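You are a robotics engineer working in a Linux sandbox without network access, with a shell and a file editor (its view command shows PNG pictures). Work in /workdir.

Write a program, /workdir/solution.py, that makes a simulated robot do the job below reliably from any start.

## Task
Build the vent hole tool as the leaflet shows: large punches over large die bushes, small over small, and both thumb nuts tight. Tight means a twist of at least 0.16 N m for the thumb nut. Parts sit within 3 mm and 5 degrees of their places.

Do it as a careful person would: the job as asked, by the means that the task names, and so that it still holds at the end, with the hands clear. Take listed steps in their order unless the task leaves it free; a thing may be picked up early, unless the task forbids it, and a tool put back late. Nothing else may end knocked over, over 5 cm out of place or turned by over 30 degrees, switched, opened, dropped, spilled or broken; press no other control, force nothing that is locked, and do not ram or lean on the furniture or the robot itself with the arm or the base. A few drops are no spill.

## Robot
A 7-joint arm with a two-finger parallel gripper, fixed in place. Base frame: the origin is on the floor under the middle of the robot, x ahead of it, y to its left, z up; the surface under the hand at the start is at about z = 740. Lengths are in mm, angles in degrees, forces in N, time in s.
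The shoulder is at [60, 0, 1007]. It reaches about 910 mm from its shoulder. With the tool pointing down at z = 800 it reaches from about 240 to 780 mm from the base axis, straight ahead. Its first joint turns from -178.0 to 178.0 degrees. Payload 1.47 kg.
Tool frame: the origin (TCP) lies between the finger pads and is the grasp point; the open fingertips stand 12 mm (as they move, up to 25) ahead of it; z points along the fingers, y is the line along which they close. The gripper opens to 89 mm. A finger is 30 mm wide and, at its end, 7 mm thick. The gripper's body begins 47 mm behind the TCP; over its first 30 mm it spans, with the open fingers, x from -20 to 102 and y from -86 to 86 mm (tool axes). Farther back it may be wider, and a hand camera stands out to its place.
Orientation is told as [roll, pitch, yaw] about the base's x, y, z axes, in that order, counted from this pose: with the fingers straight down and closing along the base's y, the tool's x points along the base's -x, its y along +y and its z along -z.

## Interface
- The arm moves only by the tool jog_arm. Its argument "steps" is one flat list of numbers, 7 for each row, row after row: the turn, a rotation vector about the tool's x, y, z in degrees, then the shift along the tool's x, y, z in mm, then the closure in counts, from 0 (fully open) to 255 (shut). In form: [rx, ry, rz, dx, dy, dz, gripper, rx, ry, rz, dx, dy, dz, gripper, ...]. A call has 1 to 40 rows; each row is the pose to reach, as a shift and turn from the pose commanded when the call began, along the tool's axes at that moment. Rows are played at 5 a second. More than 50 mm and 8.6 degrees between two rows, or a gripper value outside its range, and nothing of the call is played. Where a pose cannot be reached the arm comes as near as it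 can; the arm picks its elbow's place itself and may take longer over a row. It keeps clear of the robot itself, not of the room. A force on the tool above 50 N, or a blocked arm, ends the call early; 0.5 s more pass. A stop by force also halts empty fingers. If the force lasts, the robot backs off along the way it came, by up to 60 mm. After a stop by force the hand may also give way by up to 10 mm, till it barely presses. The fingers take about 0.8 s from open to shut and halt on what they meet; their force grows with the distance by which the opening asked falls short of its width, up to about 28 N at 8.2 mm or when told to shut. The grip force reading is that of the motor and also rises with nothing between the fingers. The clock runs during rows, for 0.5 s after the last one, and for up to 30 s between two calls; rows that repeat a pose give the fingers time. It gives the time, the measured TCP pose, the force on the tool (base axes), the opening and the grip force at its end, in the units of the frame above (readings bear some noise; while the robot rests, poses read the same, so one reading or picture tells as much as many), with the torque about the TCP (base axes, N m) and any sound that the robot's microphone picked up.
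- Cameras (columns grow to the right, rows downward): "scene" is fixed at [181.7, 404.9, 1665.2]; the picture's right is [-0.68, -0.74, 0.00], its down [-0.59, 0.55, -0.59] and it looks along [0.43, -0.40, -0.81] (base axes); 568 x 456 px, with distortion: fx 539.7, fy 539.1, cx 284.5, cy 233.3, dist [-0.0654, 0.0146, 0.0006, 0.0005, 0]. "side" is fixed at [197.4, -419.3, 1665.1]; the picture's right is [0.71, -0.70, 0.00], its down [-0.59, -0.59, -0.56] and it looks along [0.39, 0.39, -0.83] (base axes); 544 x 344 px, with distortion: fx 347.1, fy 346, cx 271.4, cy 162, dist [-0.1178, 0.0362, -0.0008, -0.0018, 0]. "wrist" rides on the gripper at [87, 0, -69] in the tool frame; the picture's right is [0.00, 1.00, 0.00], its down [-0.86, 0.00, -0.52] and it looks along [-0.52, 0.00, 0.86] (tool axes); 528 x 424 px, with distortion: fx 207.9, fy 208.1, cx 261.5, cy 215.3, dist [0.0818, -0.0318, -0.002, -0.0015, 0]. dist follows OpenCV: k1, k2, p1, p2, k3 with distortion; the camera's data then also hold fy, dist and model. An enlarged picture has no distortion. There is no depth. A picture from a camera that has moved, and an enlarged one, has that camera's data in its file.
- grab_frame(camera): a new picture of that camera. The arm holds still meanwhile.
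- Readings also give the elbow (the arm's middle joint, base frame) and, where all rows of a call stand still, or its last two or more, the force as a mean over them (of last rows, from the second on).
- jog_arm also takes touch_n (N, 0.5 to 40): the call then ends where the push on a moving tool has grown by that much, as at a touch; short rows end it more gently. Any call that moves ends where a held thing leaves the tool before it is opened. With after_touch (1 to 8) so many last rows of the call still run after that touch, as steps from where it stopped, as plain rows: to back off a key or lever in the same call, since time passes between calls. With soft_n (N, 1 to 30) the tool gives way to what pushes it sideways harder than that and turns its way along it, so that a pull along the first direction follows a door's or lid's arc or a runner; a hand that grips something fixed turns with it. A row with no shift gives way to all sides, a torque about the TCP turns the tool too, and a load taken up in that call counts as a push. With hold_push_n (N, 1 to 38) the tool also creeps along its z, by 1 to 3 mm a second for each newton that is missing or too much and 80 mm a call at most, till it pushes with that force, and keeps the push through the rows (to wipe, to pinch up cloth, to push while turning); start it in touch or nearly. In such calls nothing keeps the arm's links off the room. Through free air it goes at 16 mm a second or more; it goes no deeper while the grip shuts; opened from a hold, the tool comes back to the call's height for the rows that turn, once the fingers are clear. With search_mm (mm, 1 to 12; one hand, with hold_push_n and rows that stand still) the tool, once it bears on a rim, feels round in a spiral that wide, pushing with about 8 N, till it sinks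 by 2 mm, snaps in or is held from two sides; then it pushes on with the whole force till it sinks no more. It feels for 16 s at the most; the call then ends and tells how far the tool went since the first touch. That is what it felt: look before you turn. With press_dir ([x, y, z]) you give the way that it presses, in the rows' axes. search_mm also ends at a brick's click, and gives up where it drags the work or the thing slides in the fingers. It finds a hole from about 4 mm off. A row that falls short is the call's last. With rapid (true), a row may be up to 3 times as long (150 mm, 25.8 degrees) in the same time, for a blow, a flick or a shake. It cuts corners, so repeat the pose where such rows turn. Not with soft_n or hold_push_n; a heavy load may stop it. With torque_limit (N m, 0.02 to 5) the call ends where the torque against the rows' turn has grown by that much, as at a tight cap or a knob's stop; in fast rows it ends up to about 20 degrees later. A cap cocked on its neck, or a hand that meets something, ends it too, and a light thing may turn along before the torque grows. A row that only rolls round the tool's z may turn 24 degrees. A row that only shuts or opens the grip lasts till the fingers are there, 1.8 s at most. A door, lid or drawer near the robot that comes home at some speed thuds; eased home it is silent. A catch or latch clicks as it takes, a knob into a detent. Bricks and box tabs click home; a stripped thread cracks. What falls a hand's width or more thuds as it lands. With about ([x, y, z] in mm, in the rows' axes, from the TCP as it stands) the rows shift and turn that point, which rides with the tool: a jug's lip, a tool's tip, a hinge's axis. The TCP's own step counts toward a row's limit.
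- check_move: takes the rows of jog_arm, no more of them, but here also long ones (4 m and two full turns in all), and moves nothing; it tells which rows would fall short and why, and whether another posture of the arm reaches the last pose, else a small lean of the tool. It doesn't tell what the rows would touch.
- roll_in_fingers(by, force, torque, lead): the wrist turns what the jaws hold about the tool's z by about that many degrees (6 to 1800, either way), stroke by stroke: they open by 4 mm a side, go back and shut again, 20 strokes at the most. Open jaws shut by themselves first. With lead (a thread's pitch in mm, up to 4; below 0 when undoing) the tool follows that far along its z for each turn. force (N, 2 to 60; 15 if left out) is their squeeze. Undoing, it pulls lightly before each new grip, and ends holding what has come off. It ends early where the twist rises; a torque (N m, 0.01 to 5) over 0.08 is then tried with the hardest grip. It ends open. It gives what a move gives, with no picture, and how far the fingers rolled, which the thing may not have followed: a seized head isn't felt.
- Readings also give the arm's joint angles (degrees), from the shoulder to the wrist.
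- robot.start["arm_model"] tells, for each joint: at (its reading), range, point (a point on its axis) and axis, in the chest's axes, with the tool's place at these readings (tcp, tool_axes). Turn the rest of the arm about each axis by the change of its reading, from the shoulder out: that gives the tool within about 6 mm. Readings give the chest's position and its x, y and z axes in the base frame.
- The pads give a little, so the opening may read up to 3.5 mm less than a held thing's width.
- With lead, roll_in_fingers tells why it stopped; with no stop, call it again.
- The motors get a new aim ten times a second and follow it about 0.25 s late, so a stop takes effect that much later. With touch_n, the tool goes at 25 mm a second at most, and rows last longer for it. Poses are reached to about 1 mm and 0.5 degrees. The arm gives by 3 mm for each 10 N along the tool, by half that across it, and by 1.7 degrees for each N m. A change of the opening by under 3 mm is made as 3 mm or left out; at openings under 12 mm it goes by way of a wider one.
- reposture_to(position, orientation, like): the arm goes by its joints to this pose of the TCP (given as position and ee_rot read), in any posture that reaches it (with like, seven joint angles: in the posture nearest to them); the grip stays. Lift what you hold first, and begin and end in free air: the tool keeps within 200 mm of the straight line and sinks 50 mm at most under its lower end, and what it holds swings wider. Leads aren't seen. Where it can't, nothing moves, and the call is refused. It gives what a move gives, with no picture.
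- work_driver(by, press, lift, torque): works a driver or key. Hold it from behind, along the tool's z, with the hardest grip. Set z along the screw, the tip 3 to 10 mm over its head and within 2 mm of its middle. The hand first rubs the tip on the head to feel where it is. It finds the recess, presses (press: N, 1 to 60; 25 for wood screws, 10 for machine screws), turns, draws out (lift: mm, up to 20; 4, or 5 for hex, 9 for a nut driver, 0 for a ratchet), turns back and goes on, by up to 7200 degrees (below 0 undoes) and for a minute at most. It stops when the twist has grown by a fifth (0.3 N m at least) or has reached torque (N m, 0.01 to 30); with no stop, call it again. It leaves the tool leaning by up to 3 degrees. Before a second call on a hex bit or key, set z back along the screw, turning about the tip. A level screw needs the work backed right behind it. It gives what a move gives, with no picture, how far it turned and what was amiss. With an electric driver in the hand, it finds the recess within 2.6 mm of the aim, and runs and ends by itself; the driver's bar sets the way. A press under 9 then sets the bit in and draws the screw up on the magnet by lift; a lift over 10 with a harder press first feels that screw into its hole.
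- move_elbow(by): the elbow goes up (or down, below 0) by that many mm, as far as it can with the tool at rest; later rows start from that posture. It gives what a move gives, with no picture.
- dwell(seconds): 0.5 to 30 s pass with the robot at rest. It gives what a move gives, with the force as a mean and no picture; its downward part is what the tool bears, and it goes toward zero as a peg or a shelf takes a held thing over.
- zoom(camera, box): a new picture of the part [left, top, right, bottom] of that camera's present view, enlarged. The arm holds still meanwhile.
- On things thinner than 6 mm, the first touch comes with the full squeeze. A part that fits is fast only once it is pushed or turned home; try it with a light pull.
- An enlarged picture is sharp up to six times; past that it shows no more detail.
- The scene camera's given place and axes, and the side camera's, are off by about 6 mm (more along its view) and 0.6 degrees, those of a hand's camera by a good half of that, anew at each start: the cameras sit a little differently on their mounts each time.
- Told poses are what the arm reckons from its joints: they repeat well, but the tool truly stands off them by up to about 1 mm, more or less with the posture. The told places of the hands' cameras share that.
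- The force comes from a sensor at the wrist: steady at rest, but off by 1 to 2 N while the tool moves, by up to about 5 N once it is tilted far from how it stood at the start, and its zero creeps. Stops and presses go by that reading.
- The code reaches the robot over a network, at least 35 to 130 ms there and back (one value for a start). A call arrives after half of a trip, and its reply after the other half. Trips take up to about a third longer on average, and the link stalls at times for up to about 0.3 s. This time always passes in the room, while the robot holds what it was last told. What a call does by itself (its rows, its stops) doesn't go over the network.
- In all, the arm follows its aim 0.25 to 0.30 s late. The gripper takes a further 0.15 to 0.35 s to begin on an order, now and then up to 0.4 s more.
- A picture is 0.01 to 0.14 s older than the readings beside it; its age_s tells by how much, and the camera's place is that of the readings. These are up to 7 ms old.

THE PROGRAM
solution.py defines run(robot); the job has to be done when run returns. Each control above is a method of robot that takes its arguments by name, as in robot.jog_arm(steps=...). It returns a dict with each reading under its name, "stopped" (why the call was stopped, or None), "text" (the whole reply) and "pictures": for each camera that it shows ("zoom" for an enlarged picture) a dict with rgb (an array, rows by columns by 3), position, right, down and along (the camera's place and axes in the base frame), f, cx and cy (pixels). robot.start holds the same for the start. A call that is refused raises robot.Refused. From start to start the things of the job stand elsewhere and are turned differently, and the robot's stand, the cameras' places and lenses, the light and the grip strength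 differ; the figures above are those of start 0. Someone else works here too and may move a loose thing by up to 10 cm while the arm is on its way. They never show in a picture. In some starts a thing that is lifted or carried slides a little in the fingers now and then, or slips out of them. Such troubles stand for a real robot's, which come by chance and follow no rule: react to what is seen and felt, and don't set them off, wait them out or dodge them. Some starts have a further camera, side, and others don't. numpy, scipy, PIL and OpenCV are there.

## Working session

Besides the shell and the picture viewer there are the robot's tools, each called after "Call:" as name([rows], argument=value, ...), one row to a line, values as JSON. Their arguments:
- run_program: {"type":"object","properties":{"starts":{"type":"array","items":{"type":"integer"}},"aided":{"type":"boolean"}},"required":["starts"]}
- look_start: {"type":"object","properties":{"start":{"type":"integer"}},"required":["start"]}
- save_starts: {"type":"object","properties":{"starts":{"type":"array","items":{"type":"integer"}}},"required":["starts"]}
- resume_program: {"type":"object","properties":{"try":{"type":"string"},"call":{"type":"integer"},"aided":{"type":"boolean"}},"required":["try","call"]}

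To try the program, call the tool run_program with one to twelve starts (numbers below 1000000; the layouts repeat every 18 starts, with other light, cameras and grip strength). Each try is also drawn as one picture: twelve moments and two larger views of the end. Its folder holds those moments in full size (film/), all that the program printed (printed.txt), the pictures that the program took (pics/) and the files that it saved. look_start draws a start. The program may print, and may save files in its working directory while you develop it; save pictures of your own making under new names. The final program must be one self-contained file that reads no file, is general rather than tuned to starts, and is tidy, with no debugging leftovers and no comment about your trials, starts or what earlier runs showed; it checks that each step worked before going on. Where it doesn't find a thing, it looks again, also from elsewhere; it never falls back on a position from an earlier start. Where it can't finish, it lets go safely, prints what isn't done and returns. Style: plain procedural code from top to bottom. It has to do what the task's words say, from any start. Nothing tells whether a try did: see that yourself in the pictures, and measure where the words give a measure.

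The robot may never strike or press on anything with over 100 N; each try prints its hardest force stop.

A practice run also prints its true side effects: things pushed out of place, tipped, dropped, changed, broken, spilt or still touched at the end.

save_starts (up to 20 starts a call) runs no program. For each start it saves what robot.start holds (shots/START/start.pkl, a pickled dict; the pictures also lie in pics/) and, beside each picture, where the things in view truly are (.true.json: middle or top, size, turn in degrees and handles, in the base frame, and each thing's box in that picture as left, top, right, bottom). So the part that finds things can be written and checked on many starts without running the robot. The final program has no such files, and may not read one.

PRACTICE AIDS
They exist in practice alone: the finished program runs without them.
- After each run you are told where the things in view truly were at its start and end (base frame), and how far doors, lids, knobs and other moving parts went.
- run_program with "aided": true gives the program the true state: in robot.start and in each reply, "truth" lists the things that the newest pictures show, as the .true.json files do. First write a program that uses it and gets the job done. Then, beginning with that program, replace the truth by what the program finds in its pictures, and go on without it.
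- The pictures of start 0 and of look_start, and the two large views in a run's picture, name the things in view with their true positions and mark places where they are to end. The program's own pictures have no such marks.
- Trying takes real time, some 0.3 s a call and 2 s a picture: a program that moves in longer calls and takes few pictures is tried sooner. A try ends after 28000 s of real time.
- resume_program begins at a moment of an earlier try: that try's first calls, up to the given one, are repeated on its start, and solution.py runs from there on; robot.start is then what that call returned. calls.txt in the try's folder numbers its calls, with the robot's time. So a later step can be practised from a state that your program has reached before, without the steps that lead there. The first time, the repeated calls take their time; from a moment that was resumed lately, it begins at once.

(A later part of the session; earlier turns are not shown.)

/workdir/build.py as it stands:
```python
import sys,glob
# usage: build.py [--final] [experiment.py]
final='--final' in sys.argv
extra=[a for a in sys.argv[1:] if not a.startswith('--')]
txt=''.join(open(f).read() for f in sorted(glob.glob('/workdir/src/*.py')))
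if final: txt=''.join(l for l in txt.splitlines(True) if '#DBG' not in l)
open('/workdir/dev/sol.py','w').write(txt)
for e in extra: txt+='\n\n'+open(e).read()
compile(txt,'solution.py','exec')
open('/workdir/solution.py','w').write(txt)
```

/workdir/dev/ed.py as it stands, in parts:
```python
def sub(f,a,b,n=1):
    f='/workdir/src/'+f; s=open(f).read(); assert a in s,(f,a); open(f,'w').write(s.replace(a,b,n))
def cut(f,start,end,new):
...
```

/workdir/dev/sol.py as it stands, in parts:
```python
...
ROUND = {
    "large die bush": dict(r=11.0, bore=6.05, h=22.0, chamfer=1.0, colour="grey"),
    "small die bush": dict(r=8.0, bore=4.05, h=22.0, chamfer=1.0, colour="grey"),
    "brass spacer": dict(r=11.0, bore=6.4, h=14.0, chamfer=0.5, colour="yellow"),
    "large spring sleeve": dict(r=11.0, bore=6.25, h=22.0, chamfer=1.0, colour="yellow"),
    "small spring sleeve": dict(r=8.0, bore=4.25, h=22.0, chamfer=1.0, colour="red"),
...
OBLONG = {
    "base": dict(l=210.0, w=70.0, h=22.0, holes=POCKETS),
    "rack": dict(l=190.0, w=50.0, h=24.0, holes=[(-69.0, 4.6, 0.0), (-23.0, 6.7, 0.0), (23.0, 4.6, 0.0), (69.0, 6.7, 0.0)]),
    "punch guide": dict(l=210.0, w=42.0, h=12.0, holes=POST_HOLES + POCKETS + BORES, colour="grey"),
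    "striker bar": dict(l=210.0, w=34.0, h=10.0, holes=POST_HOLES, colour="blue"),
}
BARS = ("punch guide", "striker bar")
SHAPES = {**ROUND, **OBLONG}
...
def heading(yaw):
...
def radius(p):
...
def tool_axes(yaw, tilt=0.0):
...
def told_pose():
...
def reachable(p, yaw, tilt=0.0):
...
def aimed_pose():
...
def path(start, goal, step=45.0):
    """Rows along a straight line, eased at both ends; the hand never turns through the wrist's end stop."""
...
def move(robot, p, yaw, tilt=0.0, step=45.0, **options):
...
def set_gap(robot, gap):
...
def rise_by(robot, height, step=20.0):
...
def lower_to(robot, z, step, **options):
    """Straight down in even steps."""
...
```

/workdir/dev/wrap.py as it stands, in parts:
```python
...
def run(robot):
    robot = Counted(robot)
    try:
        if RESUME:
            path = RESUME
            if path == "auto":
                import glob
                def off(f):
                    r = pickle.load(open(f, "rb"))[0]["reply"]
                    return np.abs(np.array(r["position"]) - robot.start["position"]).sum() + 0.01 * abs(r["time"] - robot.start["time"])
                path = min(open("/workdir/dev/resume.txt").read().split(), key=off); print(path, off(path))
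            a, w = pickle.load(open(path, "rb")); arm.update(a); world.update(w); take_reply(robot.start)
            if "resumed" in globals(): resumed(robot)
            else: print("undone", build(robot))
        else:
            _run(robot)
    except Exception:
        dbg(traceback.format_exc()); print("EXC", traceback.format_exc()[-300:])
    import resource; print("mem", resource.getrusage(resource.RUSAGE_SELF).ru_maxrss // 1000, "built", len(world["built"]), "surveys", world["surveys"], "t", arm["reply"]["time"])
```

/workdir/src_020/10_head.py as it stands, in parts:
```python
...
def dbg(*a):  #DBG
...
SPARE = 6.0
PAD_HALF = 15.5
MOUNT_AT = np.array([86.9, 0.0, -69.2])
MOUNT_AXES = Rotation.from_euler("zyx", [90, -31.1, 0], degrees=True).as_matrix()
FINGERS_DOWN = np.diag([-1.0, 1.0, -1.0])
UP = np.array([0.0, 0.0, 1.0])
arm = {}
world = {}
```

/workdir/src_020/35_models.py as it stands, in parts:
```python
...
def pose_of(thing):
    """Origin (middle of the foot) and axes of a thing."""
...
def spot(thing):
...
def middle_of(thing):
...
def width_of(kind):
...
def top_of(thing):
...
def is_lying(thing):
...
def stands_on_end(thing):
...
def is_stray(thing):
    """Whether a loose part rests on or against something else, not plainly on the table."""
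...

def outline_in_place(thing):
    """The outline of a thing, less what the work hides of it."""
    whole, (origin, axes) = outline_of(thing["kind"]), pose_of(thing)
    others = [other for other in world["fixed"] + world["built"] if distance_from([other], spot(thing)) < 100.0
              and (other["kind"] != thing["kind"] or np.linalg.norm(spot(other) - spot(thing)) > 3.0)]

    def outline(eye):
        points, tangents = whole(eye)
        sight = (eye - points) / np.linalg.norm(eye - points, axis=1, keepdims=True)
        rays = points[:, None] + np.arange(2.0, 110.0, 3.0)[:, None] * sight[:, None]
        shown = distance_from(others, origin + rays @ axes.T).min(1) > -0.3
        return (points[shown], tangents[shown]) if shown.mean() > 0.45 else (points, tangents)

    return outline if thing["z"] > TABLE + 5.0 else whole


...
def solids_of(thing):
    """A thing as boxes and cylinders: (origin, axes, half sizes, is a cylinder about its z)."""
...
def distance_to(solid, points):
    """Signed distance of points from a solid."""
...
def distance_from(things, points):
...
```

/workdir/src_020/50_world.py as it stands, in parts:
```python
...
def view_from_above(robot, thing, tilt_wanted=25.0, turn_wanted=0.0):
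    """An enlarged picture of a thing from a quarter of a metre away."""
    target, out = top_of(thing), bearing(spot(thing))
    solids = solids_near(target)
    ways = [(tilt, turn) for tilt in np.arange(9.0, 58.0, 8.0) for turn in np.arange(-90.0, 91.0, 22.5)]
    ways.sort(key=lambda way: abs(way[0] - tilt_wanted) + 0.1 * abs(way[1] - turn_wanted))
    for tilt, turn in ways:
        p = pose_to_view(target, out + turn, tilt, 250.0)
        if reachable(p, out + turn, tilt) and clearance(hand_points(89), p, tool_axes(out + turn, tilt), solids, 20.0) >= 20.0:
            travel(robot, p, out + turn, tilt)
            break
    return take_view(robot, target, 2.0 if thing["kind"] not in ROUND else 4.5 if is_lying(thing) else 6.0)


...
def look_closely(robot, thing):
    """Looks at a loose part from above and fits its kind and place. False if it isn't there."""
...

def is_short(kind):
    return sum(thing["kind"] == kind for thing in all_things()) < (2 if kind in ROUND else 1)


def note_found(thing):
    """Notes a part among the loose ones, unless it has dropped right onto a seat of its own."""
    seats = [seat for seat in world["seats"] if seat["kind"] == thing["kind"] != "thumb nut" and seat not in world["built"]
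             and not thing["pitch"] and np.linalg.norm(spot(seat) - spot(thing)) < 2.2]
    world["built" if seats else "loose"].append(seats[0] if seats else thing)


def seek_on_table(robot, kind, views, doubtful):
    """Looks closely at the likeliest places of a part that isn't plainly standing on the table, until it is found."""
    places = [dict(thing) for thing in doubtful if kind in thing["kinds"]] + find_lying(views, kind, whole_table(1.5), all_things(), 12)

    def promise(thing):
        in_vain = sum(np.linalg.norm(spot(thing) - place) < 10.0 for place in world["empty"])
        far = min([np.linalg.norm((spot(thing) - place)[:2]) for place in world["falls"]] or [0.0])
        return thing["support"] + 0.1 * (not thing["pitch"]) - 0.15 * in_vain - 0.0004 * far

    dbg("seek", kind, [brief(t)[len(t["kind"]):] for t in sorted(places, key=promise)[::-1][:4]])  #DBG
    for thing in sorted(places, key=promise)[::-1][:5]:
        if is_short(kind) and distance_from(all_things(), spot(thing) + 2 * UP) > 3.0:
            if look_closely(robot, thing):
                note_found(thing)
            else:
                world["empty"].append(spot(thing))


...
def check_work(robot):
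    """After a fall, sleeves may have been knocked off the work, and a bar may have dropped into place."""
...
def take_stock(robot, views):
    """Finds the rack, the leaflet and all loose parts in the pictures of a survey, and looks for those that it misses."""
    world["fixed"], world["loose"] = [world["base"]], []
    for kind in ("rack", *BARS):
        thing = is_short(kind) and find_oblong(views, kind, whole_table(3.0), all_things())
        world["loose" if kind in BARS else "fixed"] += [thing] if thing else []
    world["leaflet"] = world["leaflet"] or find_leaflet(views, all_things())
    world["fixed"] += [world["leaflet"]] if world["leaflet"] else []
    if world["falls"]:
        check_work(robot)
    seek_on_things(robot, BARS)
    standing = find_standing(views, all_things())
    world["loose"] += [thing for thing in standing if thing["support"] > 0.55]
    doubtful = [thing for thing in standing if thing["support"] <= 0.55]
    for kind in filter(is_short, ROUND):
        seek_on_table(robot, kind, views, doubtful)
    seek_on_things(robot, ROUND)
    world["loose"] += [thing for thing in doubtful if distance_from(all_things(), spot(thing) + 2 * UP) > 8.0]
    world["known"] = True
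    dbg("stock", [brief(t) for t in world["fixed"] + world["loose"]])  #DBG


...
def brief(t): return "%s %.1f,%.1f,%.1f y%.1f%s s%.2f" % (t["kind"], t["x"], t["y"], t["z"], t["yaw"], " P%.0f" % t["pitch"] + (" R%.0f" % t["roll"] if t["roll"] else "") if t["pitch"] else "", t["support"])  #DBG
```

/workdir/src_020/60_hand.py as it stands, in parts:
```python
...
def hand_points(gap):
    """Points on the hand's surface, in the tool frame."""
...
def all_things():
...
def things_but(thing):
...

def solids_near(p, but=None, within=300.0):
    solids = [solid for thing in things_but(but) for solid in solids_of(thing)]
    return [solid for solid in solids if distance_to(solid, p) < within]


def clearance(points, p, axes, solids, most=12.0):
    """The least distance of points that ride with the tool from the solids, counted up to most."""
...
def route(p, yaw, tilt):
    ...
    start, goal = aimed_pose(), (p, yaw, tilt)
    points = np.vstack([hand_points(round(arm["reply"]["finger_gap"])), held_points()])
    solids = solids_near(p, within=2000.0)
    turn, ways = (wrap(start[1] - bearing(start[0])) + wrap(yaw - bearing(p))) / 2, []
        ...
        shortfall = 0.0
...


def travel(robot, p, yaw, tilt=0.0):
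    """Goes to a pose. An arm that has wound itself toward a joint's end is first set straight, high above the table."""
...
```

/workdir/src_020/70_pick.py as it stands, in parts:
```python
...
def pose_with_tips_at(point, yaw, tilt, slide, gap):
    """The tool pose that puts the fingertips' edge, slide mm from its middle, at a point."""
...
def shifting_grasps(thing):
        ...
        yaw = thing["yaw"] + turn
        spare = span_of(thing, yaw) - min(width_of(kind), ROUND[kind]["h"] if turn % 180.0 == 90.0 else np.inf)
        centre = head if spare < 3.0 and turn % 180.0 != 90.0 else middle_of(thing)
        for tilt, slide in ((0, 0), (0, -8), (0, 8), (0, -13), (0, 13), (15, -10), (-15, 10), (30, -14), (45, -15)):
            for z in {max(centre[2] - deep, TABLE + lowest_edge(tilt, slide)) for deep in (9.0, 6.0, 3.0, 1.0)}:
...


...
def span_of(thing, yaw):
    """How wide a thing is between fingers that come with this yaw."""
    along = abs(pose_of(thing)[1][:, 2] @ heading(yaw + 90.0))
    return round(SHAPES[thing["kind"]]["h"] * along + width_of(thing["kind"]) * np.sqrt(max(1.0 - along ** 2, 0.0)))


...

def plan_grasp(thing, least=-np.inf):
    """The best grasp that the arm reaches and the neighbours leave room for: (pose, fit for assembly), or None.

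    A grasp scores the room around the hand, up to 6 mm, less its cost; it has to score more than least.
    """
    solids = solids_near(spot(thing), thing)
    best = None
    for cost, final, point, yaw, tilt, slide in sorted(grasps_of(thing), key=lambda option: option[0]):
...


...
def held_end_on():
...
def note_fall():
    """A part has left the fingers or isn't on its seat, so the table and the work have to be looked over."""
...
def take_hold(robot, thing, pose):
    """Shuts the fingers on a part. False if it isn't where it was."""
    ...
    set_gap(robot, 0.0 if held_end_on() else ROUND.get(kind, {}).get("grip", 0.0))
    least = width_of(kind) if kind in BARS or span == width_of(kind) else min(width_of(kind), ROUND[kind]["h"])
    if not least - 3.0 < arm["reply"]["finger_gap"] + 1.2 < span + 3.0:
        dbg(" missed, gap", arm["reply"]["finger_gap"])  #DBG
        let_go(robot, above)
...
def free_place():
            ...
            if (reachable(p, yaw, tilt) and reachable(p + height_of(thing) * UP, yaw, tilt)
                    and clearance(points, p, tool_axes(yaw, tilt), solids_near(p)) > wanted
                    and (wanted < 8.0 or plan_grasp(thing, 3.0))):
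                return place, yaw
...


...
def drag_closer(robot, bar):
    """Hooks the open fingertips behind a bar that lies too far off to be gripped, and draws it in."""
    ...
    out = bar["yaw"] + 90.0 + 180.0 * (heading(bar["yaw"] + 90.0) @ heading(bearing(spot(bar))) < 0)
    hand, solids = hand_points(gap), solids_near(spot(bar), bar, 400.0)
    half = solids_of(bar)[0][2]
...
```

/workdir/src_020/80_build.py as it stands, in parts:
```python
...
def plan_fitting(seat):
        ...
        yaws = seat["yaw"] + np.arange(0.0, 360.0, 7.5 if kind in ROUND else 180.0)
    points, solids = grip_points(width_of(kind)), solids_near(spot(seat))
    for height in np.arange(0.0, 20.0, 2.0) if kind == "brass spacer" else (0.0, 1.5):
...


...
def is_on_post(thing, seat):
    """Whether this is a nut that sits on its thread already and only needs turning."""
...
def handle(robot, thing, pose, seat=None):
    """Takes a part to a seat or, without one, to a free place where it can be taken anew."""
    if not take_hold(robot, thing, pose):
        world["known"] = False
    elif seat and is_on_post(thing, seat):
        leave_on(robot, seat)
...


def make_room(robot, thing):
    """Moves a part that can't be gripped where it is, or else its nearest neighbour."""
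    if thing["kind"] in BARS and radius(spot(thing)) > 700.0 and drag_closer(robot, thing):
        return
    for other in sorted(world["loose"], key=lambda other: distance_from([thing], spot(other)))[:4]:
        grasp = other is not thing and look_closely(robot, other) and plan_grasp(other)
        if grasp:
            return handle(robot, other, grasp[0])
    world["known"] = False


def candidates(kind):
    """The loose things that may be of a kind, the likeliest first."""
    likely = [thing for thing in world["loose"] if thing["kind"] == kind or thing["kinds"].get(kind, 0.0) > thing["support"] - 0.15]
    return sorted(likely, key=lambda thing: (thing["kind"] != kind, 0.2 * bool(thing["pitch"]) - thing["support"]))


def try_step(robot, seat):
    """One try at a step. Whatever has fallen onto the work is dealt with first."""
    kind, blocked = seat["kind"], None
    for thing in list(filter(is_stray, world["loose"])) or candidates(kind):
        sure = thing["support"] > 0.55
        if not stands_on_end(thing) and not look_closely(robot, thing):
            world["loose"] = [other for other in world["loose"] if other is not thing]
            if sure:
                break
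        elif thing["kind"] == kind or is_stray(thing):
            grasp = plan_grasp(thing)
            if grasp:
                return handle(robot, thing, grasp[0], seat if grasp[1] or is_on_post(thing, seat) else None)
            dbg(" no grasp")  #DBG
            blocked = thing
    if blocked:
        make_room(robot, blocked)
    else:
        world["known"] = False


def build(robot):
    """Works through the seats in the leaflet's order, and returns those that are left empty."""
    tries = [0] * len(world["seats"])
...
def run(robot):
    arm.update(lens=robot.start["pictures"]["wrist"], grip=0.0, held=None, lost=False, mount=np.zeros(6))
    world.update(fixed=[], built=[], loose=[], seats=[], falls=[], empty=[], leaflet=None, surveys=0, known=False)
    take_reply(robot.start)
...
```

```bash
cd /workdir/dev; python3 lv.py 021_start41:478,482,512 021_start45:871 021_start46:979 021_start47:706,710,716 4 0.8
```

```text
(no output)
```

View /workdir/pics/a.png

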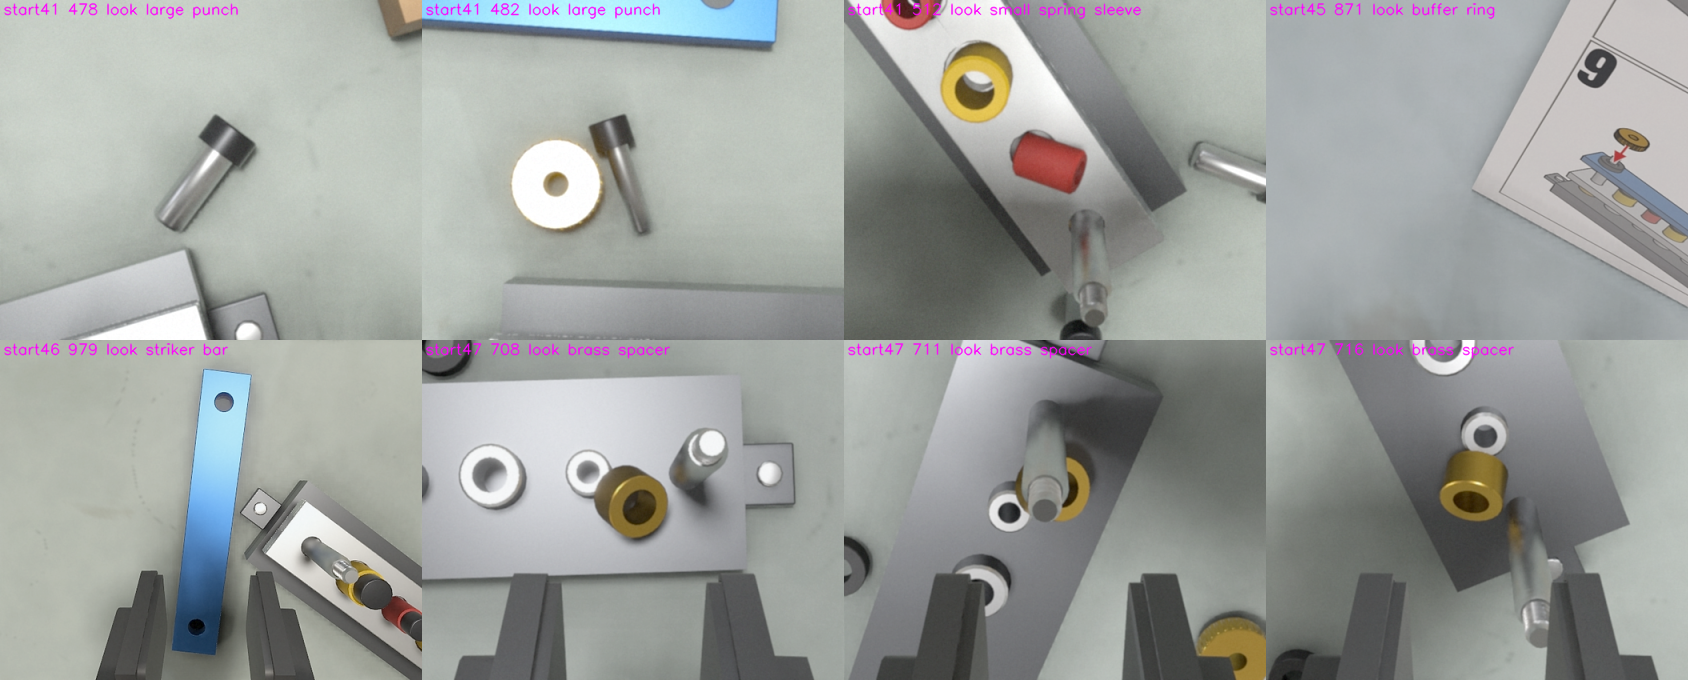

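```bash
cd /workdir/dev; cat > /tmp/e5.py <<'EOF'
import sys; sys.path.insert(0,'/workdir/dev')
from ed import *
sub('10_head.py','PAD_HALF = 15.5\n','PAD_HALF = 15.5\nSURE = 0.55\n')
for f in ('50_world.py','80_build.py'):
    s=open('/workdir/src/'+f).read().replace('["support"] > 0.55','["support"] > SURE').replace('["support"] <= 0.55','["support"] <= SURE'); open('/workdir/src/'+f,'w').write(s)
cut('50_world.py','def is_short(','def note_found','''def is_short(kind):
    """Whether a part of this kind has yet to be found beyond doubt."""
    found = world["fixed"] + world["built"] + [thing for thing in world["loose"] if thing["support"] > SURE]
    return sum(thing["kind"] == kind for thing in found) < (2 if kind in ROUND else 1)


''')
sub('50_world.py','''    if world["falls"]:
        check_work(robot)
''','''    world["loose"] = [bar for bar in world["loose"] if bar["support"] > 0.6 or look_closely(robot, bar)]
    if world["falls"]:
        check_work(robot)
''')
sub('35_models.py','def outline_in_place(','''def sizes_of(thing):
    """The kinds that a thing may be, the widest first: pictures don't tell the size of a lying steel part for sure."""
    kind = thing["kind"]
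    if is_lying(thing) and not is_stray(thing) and kind.endswith(("bush", "punch")):
        return [kind.replace("small", "large"), kind.replace("large", "small")]
    return [kind]


def outline_in_place(''')
sub('70_pick.py','''    along = abs(pose_of(thing)[1][:, 2] @ heading(yaw + 90.0))
    return round(SHAPES[thing["kind"]]["h"] * along + width_of(thing["kind"]) * np.sqrt(max(1.0 - along ** 2, 0.0)))''',
'''    kind, along = sizes_of(thing)[0], abs(pose_of(thing)[1][:, 2] @ heading(yaw + 90.0))
    return round(SHAPES[kind]["h"] * along + width_of(kind) * np.sqrt(max(1.0 - along ** 2, 0.0)))''')
sub('70_pick.py','''        spare = span_of(thing, yaw) - min(width_of(kind), ROUND[kind]["h"] if turn % 180.0 == 90.0 else np.inf)
        centre = head if spare < 3.0 and turn % 180.0 != 90.0 else middle_of(thing)
''','''        end_on = turn % 180.0 == 90.0
        spare = span_of(thing, yaw) - min(width_of(sizes_of(thing)[0]), ROUND[kind]["h"] if end_on else np.inf)
        centre = head if spare < 3.0 and not end_on else middle_of(thing)
''')
cut('70_pick.py','''    least = width_of(kind) if kind in BARS''','''        dbg(" missed, gap"''','''    gap = arm["reply"]["finger_gap"] + 0.5
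    if not held_end_on():
        kind = thing["kind"] = min(sizes_of(thing), key=lambda size: abs(width_of(size) - gap))
    least = width_of(kind) if kind in BARS or span == width_of(kind) else min(width_of(kind), ROUND[kind]["h"])
    if not least - 3.7 < gap < span + 2.3:
''')
sub('70_pick.py','''def plan_grasp(thing, least=-np.inf):
    """The best grasp that the arm reaches and the neighbours leave room for: (pose, fit for assembly), or None.
''','''def plan_grasp(thing, others, least=-np.inf):
    """The best grasp that the arm reaches and the other things leave room for: (pose, fit for assembly), or None.
''')
sub('70_pick.py','''    solids = solids_near(spot(thing), thing)
    best = None''','''    solids, best = solids_near(spot(thing), others), None''')
sub('70_pick.py','plan_grasp(thing, 3.0)','plan_grasp(thing, all_things(), 3.0)')
sub('70_pick.py','solids_near(spot(bar), bar, 400.0)','solids_near(spot(bar), things_but(bar), 400.0)')
sub('70_pick.py','solids_near(p))','solids_near(p, all_things()))')
sub('60_hand.py','''def solids_near(p, but=None, within=300.0):
    solids = [solid for thing in things_but(but) for solid in solids_of(thing)]
    return [solid for solid in solids if distance_to(solid, p) < within]''','''def solids_near(p, things, within=300.0):
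    return [solid for thing in things for solid in solids_of(thing) if distance_to(solid, p) < within]''')
sub('60_hand.py','solids_near(p, within=2000.0)','solids_near(p, all_things(), np.inf)')
sub('50_world.py','solids_near(target)','solids_near(target, all_things())')
sub('80_build.py','solids_near(spot(seat))','solids_near(spot(seat), all_things())')
open('/workdir/src/70_pick.py','a').write('''

def slide_away(robot, thing):
    """Presses the shut fingertips lightly on a part that they can't get around, and slides it toward open space."""
    others = things_but(thing)
    hand, solids = hand_points(0), solids_near(spot(thing), others)
    core = middle_of(thing) + np.outer(np.linspace(-95.0, 95.0, 9) * (thing["kind"] in BARS), pose_of(thing)[1][:, 0])
    top = top_of(thing) if thing["kind"] in ROUND else middle_of(thing) + OBLONG[thing["kind"]]["h"] / 2 * UP
    ways = [heading(angle) for angle in np.arange(0.0, 360.0, 15.0)]
    gains = [np.mean([min(distance_from(others, core + far * way).min(), 30.0) for far in (4.0, 10.0, 20.0, 32.0)])
             - 0.1 * max(radius(top + 32.0 * way), 700.0) for way in ways]
    options = []
    for gain, way in sorted(zip(gains, ways), key=lambda pair: -pair[0])[:5]:
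        for yaw in np.arange(0.0, 360.0, 15.0):
            for tilt, slide in ((0.0, 0.0), (0.0, -9.0), (0.0, 9.0), (20.0, -PAD_HALF), (-20.0, PAD_HALF), (45.0, -PAD_HALF)):
                p = pose_with_tips_at(top, yaw, tilt, slide, 0.0)[0]
                if reachable(p, yaw, tilt) and reachable(p + 30.0 * UP, yaw, tilt):
                    room = min(clearance(hand, p + far * way - 2.0 * UP, tool_axes(yaw, tilt), solids, 6.0) for far in (0.0, 16.0, 32.0))
                    options += [(gain + room - 0.2 * abs(slide), p, yaw, tilt, way)] * int(room > 1.0)
    if options:
        _, p, yaw, tilt, way = max(options, key=lambda option: option[0])
        dbg(" slide", brief(thing), p, yaw, tilt, way)  #DBG
        set_gap(robot, 0.0)
        if not travel(robot, p + 20.0 * UP, yaw, tilt) and lower_to(robot, p[2] - 5.0, 2.0, touch_n=3.0):
            rise_by(robot, -3.0 if thing["kind"] in BARS else -1.5)
            dbg("  pressed", told_pose()[0] - p, arm["reply"]["ft_force"])  #DBG
            move(robot, aimed_pose()[0] + 32.0 * way, yaw, tilt, 4.0, touch_n=12.0)
            dbg("  slid", told_pose()[0] - p, arm["reply"]["ft_force"])  #DBG
        rise_by(robot, 25.0, 8.0)
''')
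cut('80_build.py','def make_room(','def build(','''def make_room(robot, thing):
    """For a part that can't be gripped where it is: moves a neighbour that is in the way, or else the part itself."""
    too_far = thing["kind"] in BARS and radius(spot(thing)) > 700.0
    if too_far and drag_closer(robot, thing):
        return
    if too_far or plan_grasp(thing, world["fixed"] + world["built"]):
        for other in sorted(world["loose"], key=lambda other: distance_from([thing], spot(other)))[:4]:
            grasp = (other is not thing and distance_from([thing], spot(other)) < 130.0 and look_closely(robot, other)
                     and plan_grasp(other, things_but(other)))
            if grasp:
                return handle(robot, other, grasp[0])
    slide_away(robot, thing)
    note_fall()


def candidates(kind):
    """The loose things that may be of a kind, the likeliest first."""
    likely = [thing for thing in world["loose"]
              if kind in sizes_of(thing) or thing["kinds"].get(kind, 0.0) > thing["support"] - 0.15]
    return sorted(likely, key=lambda thing: (thing["kind"] != kind, 0.2 * bool(thing["pitch"]) - thing["support"]))


def try_step(robot, seat):
    """One try at a step. Whatever has fallen onto the work is dealt with first."""
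    kind, blocked = seat["kind"], []
    for thing in list(filter(is_stray, world["loose"])) or candidates(kind):
        sure = thing["support"] > SURE
        if not stands_on_end(thing) and not look_closely(robot, thing):
            world["loose"] = [other for other in world["loose"] if other is not thing]
            if sure:
                break
        elif kind in sizes_of(thing) or is_stray(thing):
            grasp = count_near(world["misses"], thing) < 2 and plan_grasp(thing, things_but(thing))
            if grasp:
                return handle(robot, thing, grasp[0], seat if grasp[1] or is_on_post(thing, seat) else None)
            dbg(" no grasp")  #DBG
            blocked.append(thing)
    if blocked:
        make_room(robot, blocked[0])
    else:
        world["known"] = False


''')
sub('80_build.py','''    slide_away(robot, thing)
    note_fall()
''','''    slide_away(robot, thing)
    world["misses"] = []
    note_fall()
''')
sub('80_build.py','''    if too_far or plan_grasp(thing, world["fixed"] + world["built"]):''','''    if too_far or count_near(world["misses"], thing) < 2 and plan_grasp(thing, world["fixed"] + world["built"]):''')
sub('80_build.py','''    if not take_hold(robot, thing, pose):
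        world["known"] = False''','''    if not take_hold(robot, thing, pose):
        world["misses"].append(spot(thing))
        world["known"] = False''')
sub('80_build.py','falls=[], empty=[],','falls=[], empty=[], misses=[],')
sub('50_world.py','def seek_on_table(','''def count_near(places, thing):
    return sum(np.linalg.norm(spot(thing) - place) < 10.0 for place in places)


def seek_on_table(''')
sub('50_world.py','''        in_vain = sum(np.linalg.norm(spot(thing) - place) < 10.0 for place in world["empty"])
''','')
sub('50_world.py','0.15 * in_vain','0.15 * count_near(world["empty"], thing)')
EOF
python3 /tmp/e5.py; cd ..; sed -i 's/a, w = pickle.load(open(path, "rb")); arm.update(a); world.update(w)/a, w = pickle.load(open(path, "rb")); arm.update(a); world.update({"misses": [], **w})/' dev/wrap.py
grep -h "STEP" runs/021_start46/dbg.txt | grep striker | head -8; grep -h "STEP 17" runs/021_start45/dbg.txt | head -4;  grep -n "slide_away\|solids_near\|plan_grasp" src/*.py | cut -c1-120 | wc -l
```

```text
 680.9 STEP 15 striker bar try 1 call 472
 701.5 STEP 15 striker bar try 2 call 487
 717.4 STEP 15 striker bar try 3 call 513
 744.7 STEP 15 striker bar try 4 call 525
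 761.3 STEP 15 striker bar try 5 call 551
 803.4 STEP 15 striker bar try 6 call 572
 826.5 STEP 15 striker bar try 7 call 594
 850.0 STEP 15 striker bar try 8 call 616
 773.5 STEP 17 buffer ring try 1 call 538
 786.1 STEP 17 buffer ring try 2 call 548
 821.4 STEP 17 buffer ring try 3 call 576
 838.2 STEP 17 buffer ring try 4 call 588
15
```

```bash
cd /workdir; cat > dev/e_res.py <<'EOF'
RESUME = "auto"
def resumed(robot):
    n = len(world["built"]); last = {13: 15}.get(n, max(world["seats"].index(s) for s in world["built"]) + 2)
    world["seats"] = world["seats"][:last]
    print("undone", [s["kind"] for s in build(robot)])
EOF
ls /workdir/runs/021_start46/state0551.pkl /workdir/runs/021_start45/state0588.pkl /workdir/runs/021_start41/state0465.pkl /workdir/runs/021_start47/state0459.pkl > dev/resume.txt; python3 build.py dev/wrap.py dev/e_res.py
```

```text
(no output)
```

Call:
resume_program(try="021_start47", call=459)

```text
start 47: the program ran to its end; ended at 866 s after 108 calls; force stops 0; side effects: none; picture: runs/022_start47/film.png
truly, at the start (base frame, mm): large die bush middle [500.0, 378.0, 751.0], turned 171.0 degrees; large spring sleeve middle [710.0, -1.0, 751.0], turned 164.0 degrees; large punch middle [519.0, -112.0, 760.0], turned 99.0 degrees; small die bush middle [554.0, 28.0, 751.0], turned 157.0 degrees; small spring sleeve middle [741.0, -55.0, 751.0], turned 160.0 degrees; small punch middle [805.0, -163.0, 760.0], turned 20.0 degrees; large die bush middle [762.0, 171.0, 751.0], turned 129.0 degrees; large spring sleeve middle [785.0, -53.0, 751.0], turned 10.0 degrees; large punch middle [565.0, -375.0, 760.0], turned -164.0 degrees; small die bush middle [638.0, 168.0, 751.0], turned -65.0 degrees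; small spring sleeve middle [616.0, -101.0, 751.0], turned -57.0 degrees; small punch middle [709.0, 46.0, 760.0], turned 98.0 degrees; punch guide middle [576.0, 432.0, 746.0], turned 86.0 degrees; striker bar middle [799.0, 397.0, 745.0], turned -75.0 degrees; brass spacer middle [601.0, 242.0, 747.0], turned 95.0 degrees; buffer ring middle [664.0, 57.0, 744.0], turned 154.0 degrees
truly, at the end (base frame, mm): large die bush middle [610.0, 99.0, 761.0], turned -72.0 degrees; large spring sleeve middle [710.0, -1.0, 751.0], turned 164.0 degrees; large punch middle [519.0, -112.0, 760.0], turned 99.0 degrees; small die bush middle [611.0, 0.0, 761.0], turned -124.0 degrees; small spring sleeve middle [741.0, -55.0, 751.0], turned 160.0 degrees; small punch middle [805.0, -163.0, 760.0], turned 20.0 degrees; large die bush middle [611.0, 34.0, 761.0], turned 57.0 degrees; large spring sleeve middle [785.0, -53.0, 751.0], turned 10.0 degrees; large punch middle [565.0, -375.0, 760.0], turned -164.0 degrees; small die bush middle [610.0, 66.0, 761.0], turned 95.0 degrees; small spring sleeve middle [616.0, -101.0, 751.0], turned -57.0 degrees; small punch middle [709.0, 46.0, 760.0], turned 98.0 degrees; punch guide middle [576.0, 432.0, 746.0], turned 86.0 degrees; striker bar middle [799.0, 397.0, 745.0], turned -75.0 degrees; brass spacer middle [610.0, -34.0, 769.0], turned -36.0 degrees; buffer ring middle [664.0, 57.0, 744.0], turned 154.0 degrees
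/workdir/runs/021_start47/state0459.pkl 0.4010000000000217
undone []
mem 538 built 5 surveys 8 t 865.8
```

Call:
resume_program(try="021_start46", call=551)

```text
start 46: the program ran to its end; ended at 838 s after 55 calls; force stops 0; side effects: none; picture: runs/023_start46/film.png
truly, at the start (base frame, mm): large die bush middle [614.0, 277.0, 751.0], turned -95.0 degrees; large spring sleeve middle [574.0, -102.0, 751.0], turned -14.0 degrees; large punch middle [552.0, 2.0, 760.0], turned 113.0 degrees; small die bush middle [348.0, 589.0, 751.0], turned 115.0 degrees; small spring sleeve middle [629.0, 176.0, 751.0], turned -42.0 degrees; small punch middle [672.0, 5.0, 760.0], turned 173.0 degrees; large die bush middle [615.0, 604.0, 751.0], turned -143.0 degrees; large spring sleeve middle [521.0, -214.0, 751.0], turned -161.0 degrees; large punch middle [563.0, -222.0, 760.0], turned -147.0 degrees; small die bush middle [475.0, 408.0, 751.0], turned 17.0 degrees; small spring sleeve middle [556.0, 39.0, 751.0], turned 3.0 degrees; small punch middle [529.0, -112.0, 760.0], turned 3.0 degrees; punch guide middle [609.0, 465.0, 746.0], turned -98.0 degrees; striker bar middle [718.0, 434.0, 745.0], turned -114.0 degrees; brass spacer middle [375.0, 531.0, 747.0], turned -156.0 degrees; buffer ring middle [495.0, -75.0, 744.0], turned -103.0 degrees
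truly, at the end (base frame, mm): large die bush middle [560.0, 184.0, 761.0], turned -39.0 degrees; large spring sleeve middle [561.0, 184.0, 796.0], turned 55.0 degrees; large punch middle [560.0, 249.0, 796.0], turned 54.0 degrees; small die bush middle [560.0, 216.0, 761.0], turned -32.0 degrees; small spring sleeve middle [560.0, 150.0, 796.0], turned 0.0 degrees; small punch middle [560.0, 216.0, 796.0], turned -114.0 degrees; large die bush middle [560.0, 250.0, 761.0], turned 80.0 degrees; large spring sleeve middle [560.0, 249.0, 796.0], turned 156.0 degrees; large punch middle [560.0, 184.0, 796.0], turned -64.0 degrees; small die bush middle [560.0, 150.0, 761.0], turned 56.0 degrees; small spring sleeve middle [560.0, 216.0, 796.0], turned 35.0 degrees; small punch middle [560.0, 150.0, 796.0], turned 76.0 degrees; punch guide middle [560.0, 200.0, 782.0], turned -90.0 degrees; striker bar middle [561.0, 200.0, 822.0], turned -90.0 degrees; brass spacer middle [560.0, 284.0, 769.0], turned 172.0 degrees; buffer ring middle [495.0, -75.0, 744.0], turned -103.0 degrees
/workdir/runs/021_start46/state0551.pkl 0.40200000000003455
undone []
mem 307 built 16 surveys 7 t 838.0
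```

```bash
cd /workdir; for r in runs/022_* runs/023_*; do echo $r; cut -c1-150 $r/dbg.txt | grep -v "oblong\|stock\|seated\|upright\|in hand\|hover\| held\|taken" | head -28; done
```

```text
runs/022_start47
 643.3 STEP 4 brass spacer try 1 call 0
 660.6  look brass spacer 599.7,-15.4,761.9 y-131.1 P34 s0.84 -> brass spacer 599.8,-14.9,762.5 y-130.0 P33 s0.73 ['large spring sleeve 601.3,-13.5,75
 660.6  no grasp
 660.6  slide brass spacer 599.8,-14.9,762.5 y-130.0 P33 s0.73 [599.82  -5.88 810.47] 90.0 0.0 [-1.  0.  0.]
 680.7   pressed [ 0.68  0.08 -0.87] [0.0, 0.0, 2.9]
 683.4   slid [-31.42   0.08  -2.07] [0.1, 0.4, 0.7]
 685.2  FALL [568.3  -5.6 833.4]
 685.2 STEP 4 brass spacer try 2 call 15
 704.3 seek brass spacer [' 270.5,366.5,740.0 y0.0 P90 s0.34', ' 263.0,-335.5,740.0 y0.0 P90 s0.31', ' 266.0,396.5,740.0 y84.0 P90 s0.30']
 718.7  look brass spacer 270.5,366.5,740.0 y0.0 P90 s0.34 -> brass spacer 266.0,366.5,740.0 y0.0 P90 s0.45 ['large spring sleeve 262.5,366.5,740.0 y0
 725.7  look brass spacer 263.0,-335.5,740.0 y0.0 P90 s0.31 -> brass spacer 257.0,-331.0,740.0 y0.0 P90 s0.45 ['large spring sleeve 253.5,-331.0,740.0
 732.8  look brass spacer 266.0,396.5,740.0 y84.0 P90 s0.30 -> brass spacer 266.0,396.5,740.0 y84.0 P90 s0.00 []
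 745.9 anyhow 60 []
 766.1 anyhow 60 ['brass spacer 595.4,-15.5,762.4 y66.6 s0.91']
 782.3  look brass spacer 595.4,-15.5,762.4 y66.6 s0.91 -> brass spacer 595.7,-15.5,763.8 y161.8 s0.84 ['large spring sleeve 595.6,-15.7,755.8 y99.8 s
 782.3 STEP 4 brass spacer try 3 call 68
 802.9  look brass spacer 595.7,-15.5,763.8 y161.8 s0.84 -> brass spacer 595.2,-15.5,763.3 y-96.8 s0.75 ['large spring sleeve 595.1,-15.4,755.4 y-43.1
 822.0  grasp room 1.6 cost 10.1 turn 0 tilt 12 slide 9 z 32.3 False
 834.9  set down brass spacer 449.8,-13.6,740.0 y178.0 s0.00 [ 1.28 -0.37  0.98] tilt 12
 838.6 STEP 4 brass spacer try 4 call 89
 841.7  look brass spacer 449.8,-13.6,740.0 y178.0 s1.00 -> brass spacer 449.5,-13.6,740.0 y178.0 s0.85 ['large spring sleeve 449.9,-14.2,740.0 y178.0
 844.8  grasp room 6.0 cost 0.0 turn 0 tilt 0 slide 0 z 6.0 True
 855.2   lined up [-0.02 -0.32  2.9 ] yaw -90 12.0 j3 36
 860.4   down 0 [-0.47 -0.02  0.6 ] [-0.5, 1.0, 1.1]
runs/023_start46
 761.5 STEP 15 striker bar try 1 call 0
 767.2  look striker bar 531.7,342.5,740.0 y209.6 s0.93 -> striker bar 531.4,342.8,740.0 y389.9 s0.91 ['striker bar 531.4,342.8,740.0 y209.9 s0.91']
 767.2  no grasp
 767.2  slide striker bar 531.4,342.8,740.0 y389.9 s0.91 [531.44 342.78 774.2 ] 270.0 0.0 [-0.71  0.71  0.  ]
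 779.4   pressed [ 0.36  0.42 -0.3 ] [-2.4, -1.1, 5.1]
 782.2   slid [-20.04  22.02  -0.1 ] [0.8, -1.5, 4.0]
 784.0  FALL [508.6 365.6 795.9]
 784.0 STEP 15 striker bar try 2 call 9
 803.4 STEP 15 striker bar try 3 call 35
 815.4  look striker bar 511.6,364.8,740.0 y30.5 s0.93 -> striker bar 511.7,364.6,740.0 y30.4 s0.90 ['striker bar 511.7,364.6,740.0 y210.4 s0.90']
 818.7  grasp room 6.0 cost 0.0 turn -8 tilt 0 slide 0 z 2.0 True
 828.7  SLID [-1.19]
 831.0   lined up [ 0.41 -0.34  2.8 ] yaw 0 0.0 j3 10
 833.8   down 0 [ 0.61  0.06 -1.3 ] [-1.2, -0.3, 1.4]
```

Call:
resume_program(try="021_start41", call=465)

```text
start 41: the program ran to its end; ended at 917 s after 131 calls; force stops 0; side effects: none; picture: runs/024_start41/film.png
truly, at the start (base frame, mm): large die bush middle [696.0, -141.0, 751.0], turned -76.0 degrees; large spring sleeve middle [743.0, -340.0, 751.0], turned 141.0 degrees; large punch middle [604.0, -150.0, 760.0], turned 123.0 degrees; small die bush middle [396.0, 52.0, 751.0], turned -90.0 degrees; small spring sleeve middle [583.0, -192.0, 751.0], turned -62.0 degrees; small punch middle [654.0, -83.0, 760.0], turned 174.0 degrees; large die bush middle [486.0, -109.0, 751.0], turned -72.0 degrees; large spring sleeve middle [581.0, -553.0, 751.0], turned 142.0 degrees; large punch middle [525.0, -184.0, 760.0], turned 0.0 degrees; small die bush middle [430.0, 179.0, 751.0], turned 177.0 degrees; small spring sleeve middle [633.0, -199.0, 751.0], turned 143.0 degrees; small punch middle [440.0, -456.0, 760.0], turned 152.0 degrees; punch guide middle [580.0, 298.0, 746.0], turned 85.0 degrees; striker bar middle [699.0, 71.0, 745.0], turned -92.0 degrees; brass spacer middle [364.0, 157.0, 747.0], turned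 147.0 degrees; buffer ring middle [427.0, -102.0, 744.0], turned 2.0 degrees
truly, at the end (base frame, mm): large die bush middle [560.0, -66.0, 761.0], turned -123.0 degrees; large spring sleeve middle [560.0, -1.0, 796.0], turned 92.0 degrees; large punch middle [560.0, -1.0, 797.0], turned 170.0 degrees; small die bush middle [560.0, -100.0, 761.0], turned -9.0 degrees; small spring sleeve middle [560.0, -34.0, 796.0], turned -94.0 degrees; small punch middle [561.0, -100.0, 796.0], turned -119.0 degrees; large die bush middle [560.0, 0.0, 761.0], turned -170.0 degrees; large spring sleeve middle [560.0, -67.0, 796.0], turned 122.0 degrees; large punch middle [561.0, -67.0, 796.0], turned -61.0 degrees; small die bush middle [560.0, -34.0, 761.0], turned 60.0 degrees; small spring sleeve middle [560.0, -100.0, 796.0], turned 103.0 degrees; small punch middle [560.0, -34.0, 796.0], turned 4.0 degrees; punch guide middle [560.0, -50.0, 782.0], turned -90.0 degrees; striker bar middle [699.0, 71.0, 745.0], turned -92.0 degrees; brass spacer middle [560.0, 34.0, 769.0], turned 122.0 degrees; buffer ring middle [427.0, -102.0, 744.0], turned 2.0 degrees
/workdir/runs/021_start41/state0465.pkl 0.7009999999999604
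undone []
mem 140 built 15 surveys 2 t 916.5
```

Call:
resume_program(try="021_start45", call=588)

```text
start 45: the program ran to its end; ended at 2710 s after 761 calls; force stops 0; side effects: none; picture: runs/025_start45/film.png
truly, at the start (base frame, mm): large die bush middle [594.0, 20.0, 751.0], turned -65.0 degrees; large spring sleeve middle [627.0, 157.0, 751.0], turned 114.0 degrees; large punch middle [388.0, -253.0, 760.0], turned -167.0 degrees; small die bush middle [405.0, 264.0, 751.0], turned -145.0 degrees; small spring sleeve middle [794.0, -118.0, 751.0], turned -132.0 degrees; small punch middle [489.0, -270.0, 760.0], turned -117.0 degrees; large die bush middle [426.0, 580.0, 751.0], turned 149.0 degrees; large spring sleeve middle [556.0, 62.0, 751.0], turned 90.0 degrees; large punch middle [677.0, 194.0, 760.0], turned 149.0 degrees; small die bush middle [484.0, 421.0, 751.0], turned -146.0 degrees; small spring sleeve middle [524.0, -71.0, 751.0], turned 64.0 degrees; small punch middle [515.0, 59.0, 760.0], turned -167.0 degrees; punch guide middle [589.0, 553.0, 746.0], turned -76.0 degrees; striker bar middle [725.0, 462.0, 745.0], turned -76.0 degrees; brass spacer middle [438.0, 196.0, 747.0], turned -11.0 degrees; buffer ring middle [808.0, -72.0, 744.0], turned 41.0 degrees
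truly, at the end (base frame, mm): large die bush middle [560.0, 250.0, 761.0], turned -159.0 degrees; large spring sleeve middle [560.0, 183.0, 796.0], turned 179.0 degrees; small die bush middle [560.0, 216.0, 761.0], turned 96.0 degrees; small spring sleeve middle [559.0, 215.0, 796.0], turned -33.0 degrees; small punch middle [559.0, 149.0, 796.0], turned -32.0 degrees; large die bush middle [560.0, 184.0, 761.0], turned 159.0 degrees; large spring sleeve middle [559.0, 250.0, 796.0], turned 99.0 degrees; large punch middle [559.0, 250.0, 796.0], turned 72.0 degrees; small die bush middle [560.0, 149.0, 761.0], turned -100.0 degrees; small spring sleeve middle [559.0, 149.0, 796.0], turned 139.0 degrees; small punch middle [560.0, 215.0, 796.0], turned -99.0 degrees; punch guide middle [560.0, 200.0, 782.0], turned -90.0 degrees; striker bar middle [560.0, 200.0, 822.0], turned 90.0 degrees; brass spacer middle [560.0, 284.0, 769.0], turned -1.0 degrees; buffer ring middle [560.0, 116.0, 831.0], turned 56.0 degrees; brass spacer middle [560.0, 116.0, 769.0], turned 118.0 degrees
/workdir/runs/021_start45/state0588.pkl 0.10000000000002274
undone ['buffer ring']
mem 544 built 17 surveys 13 t 2709.5
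```

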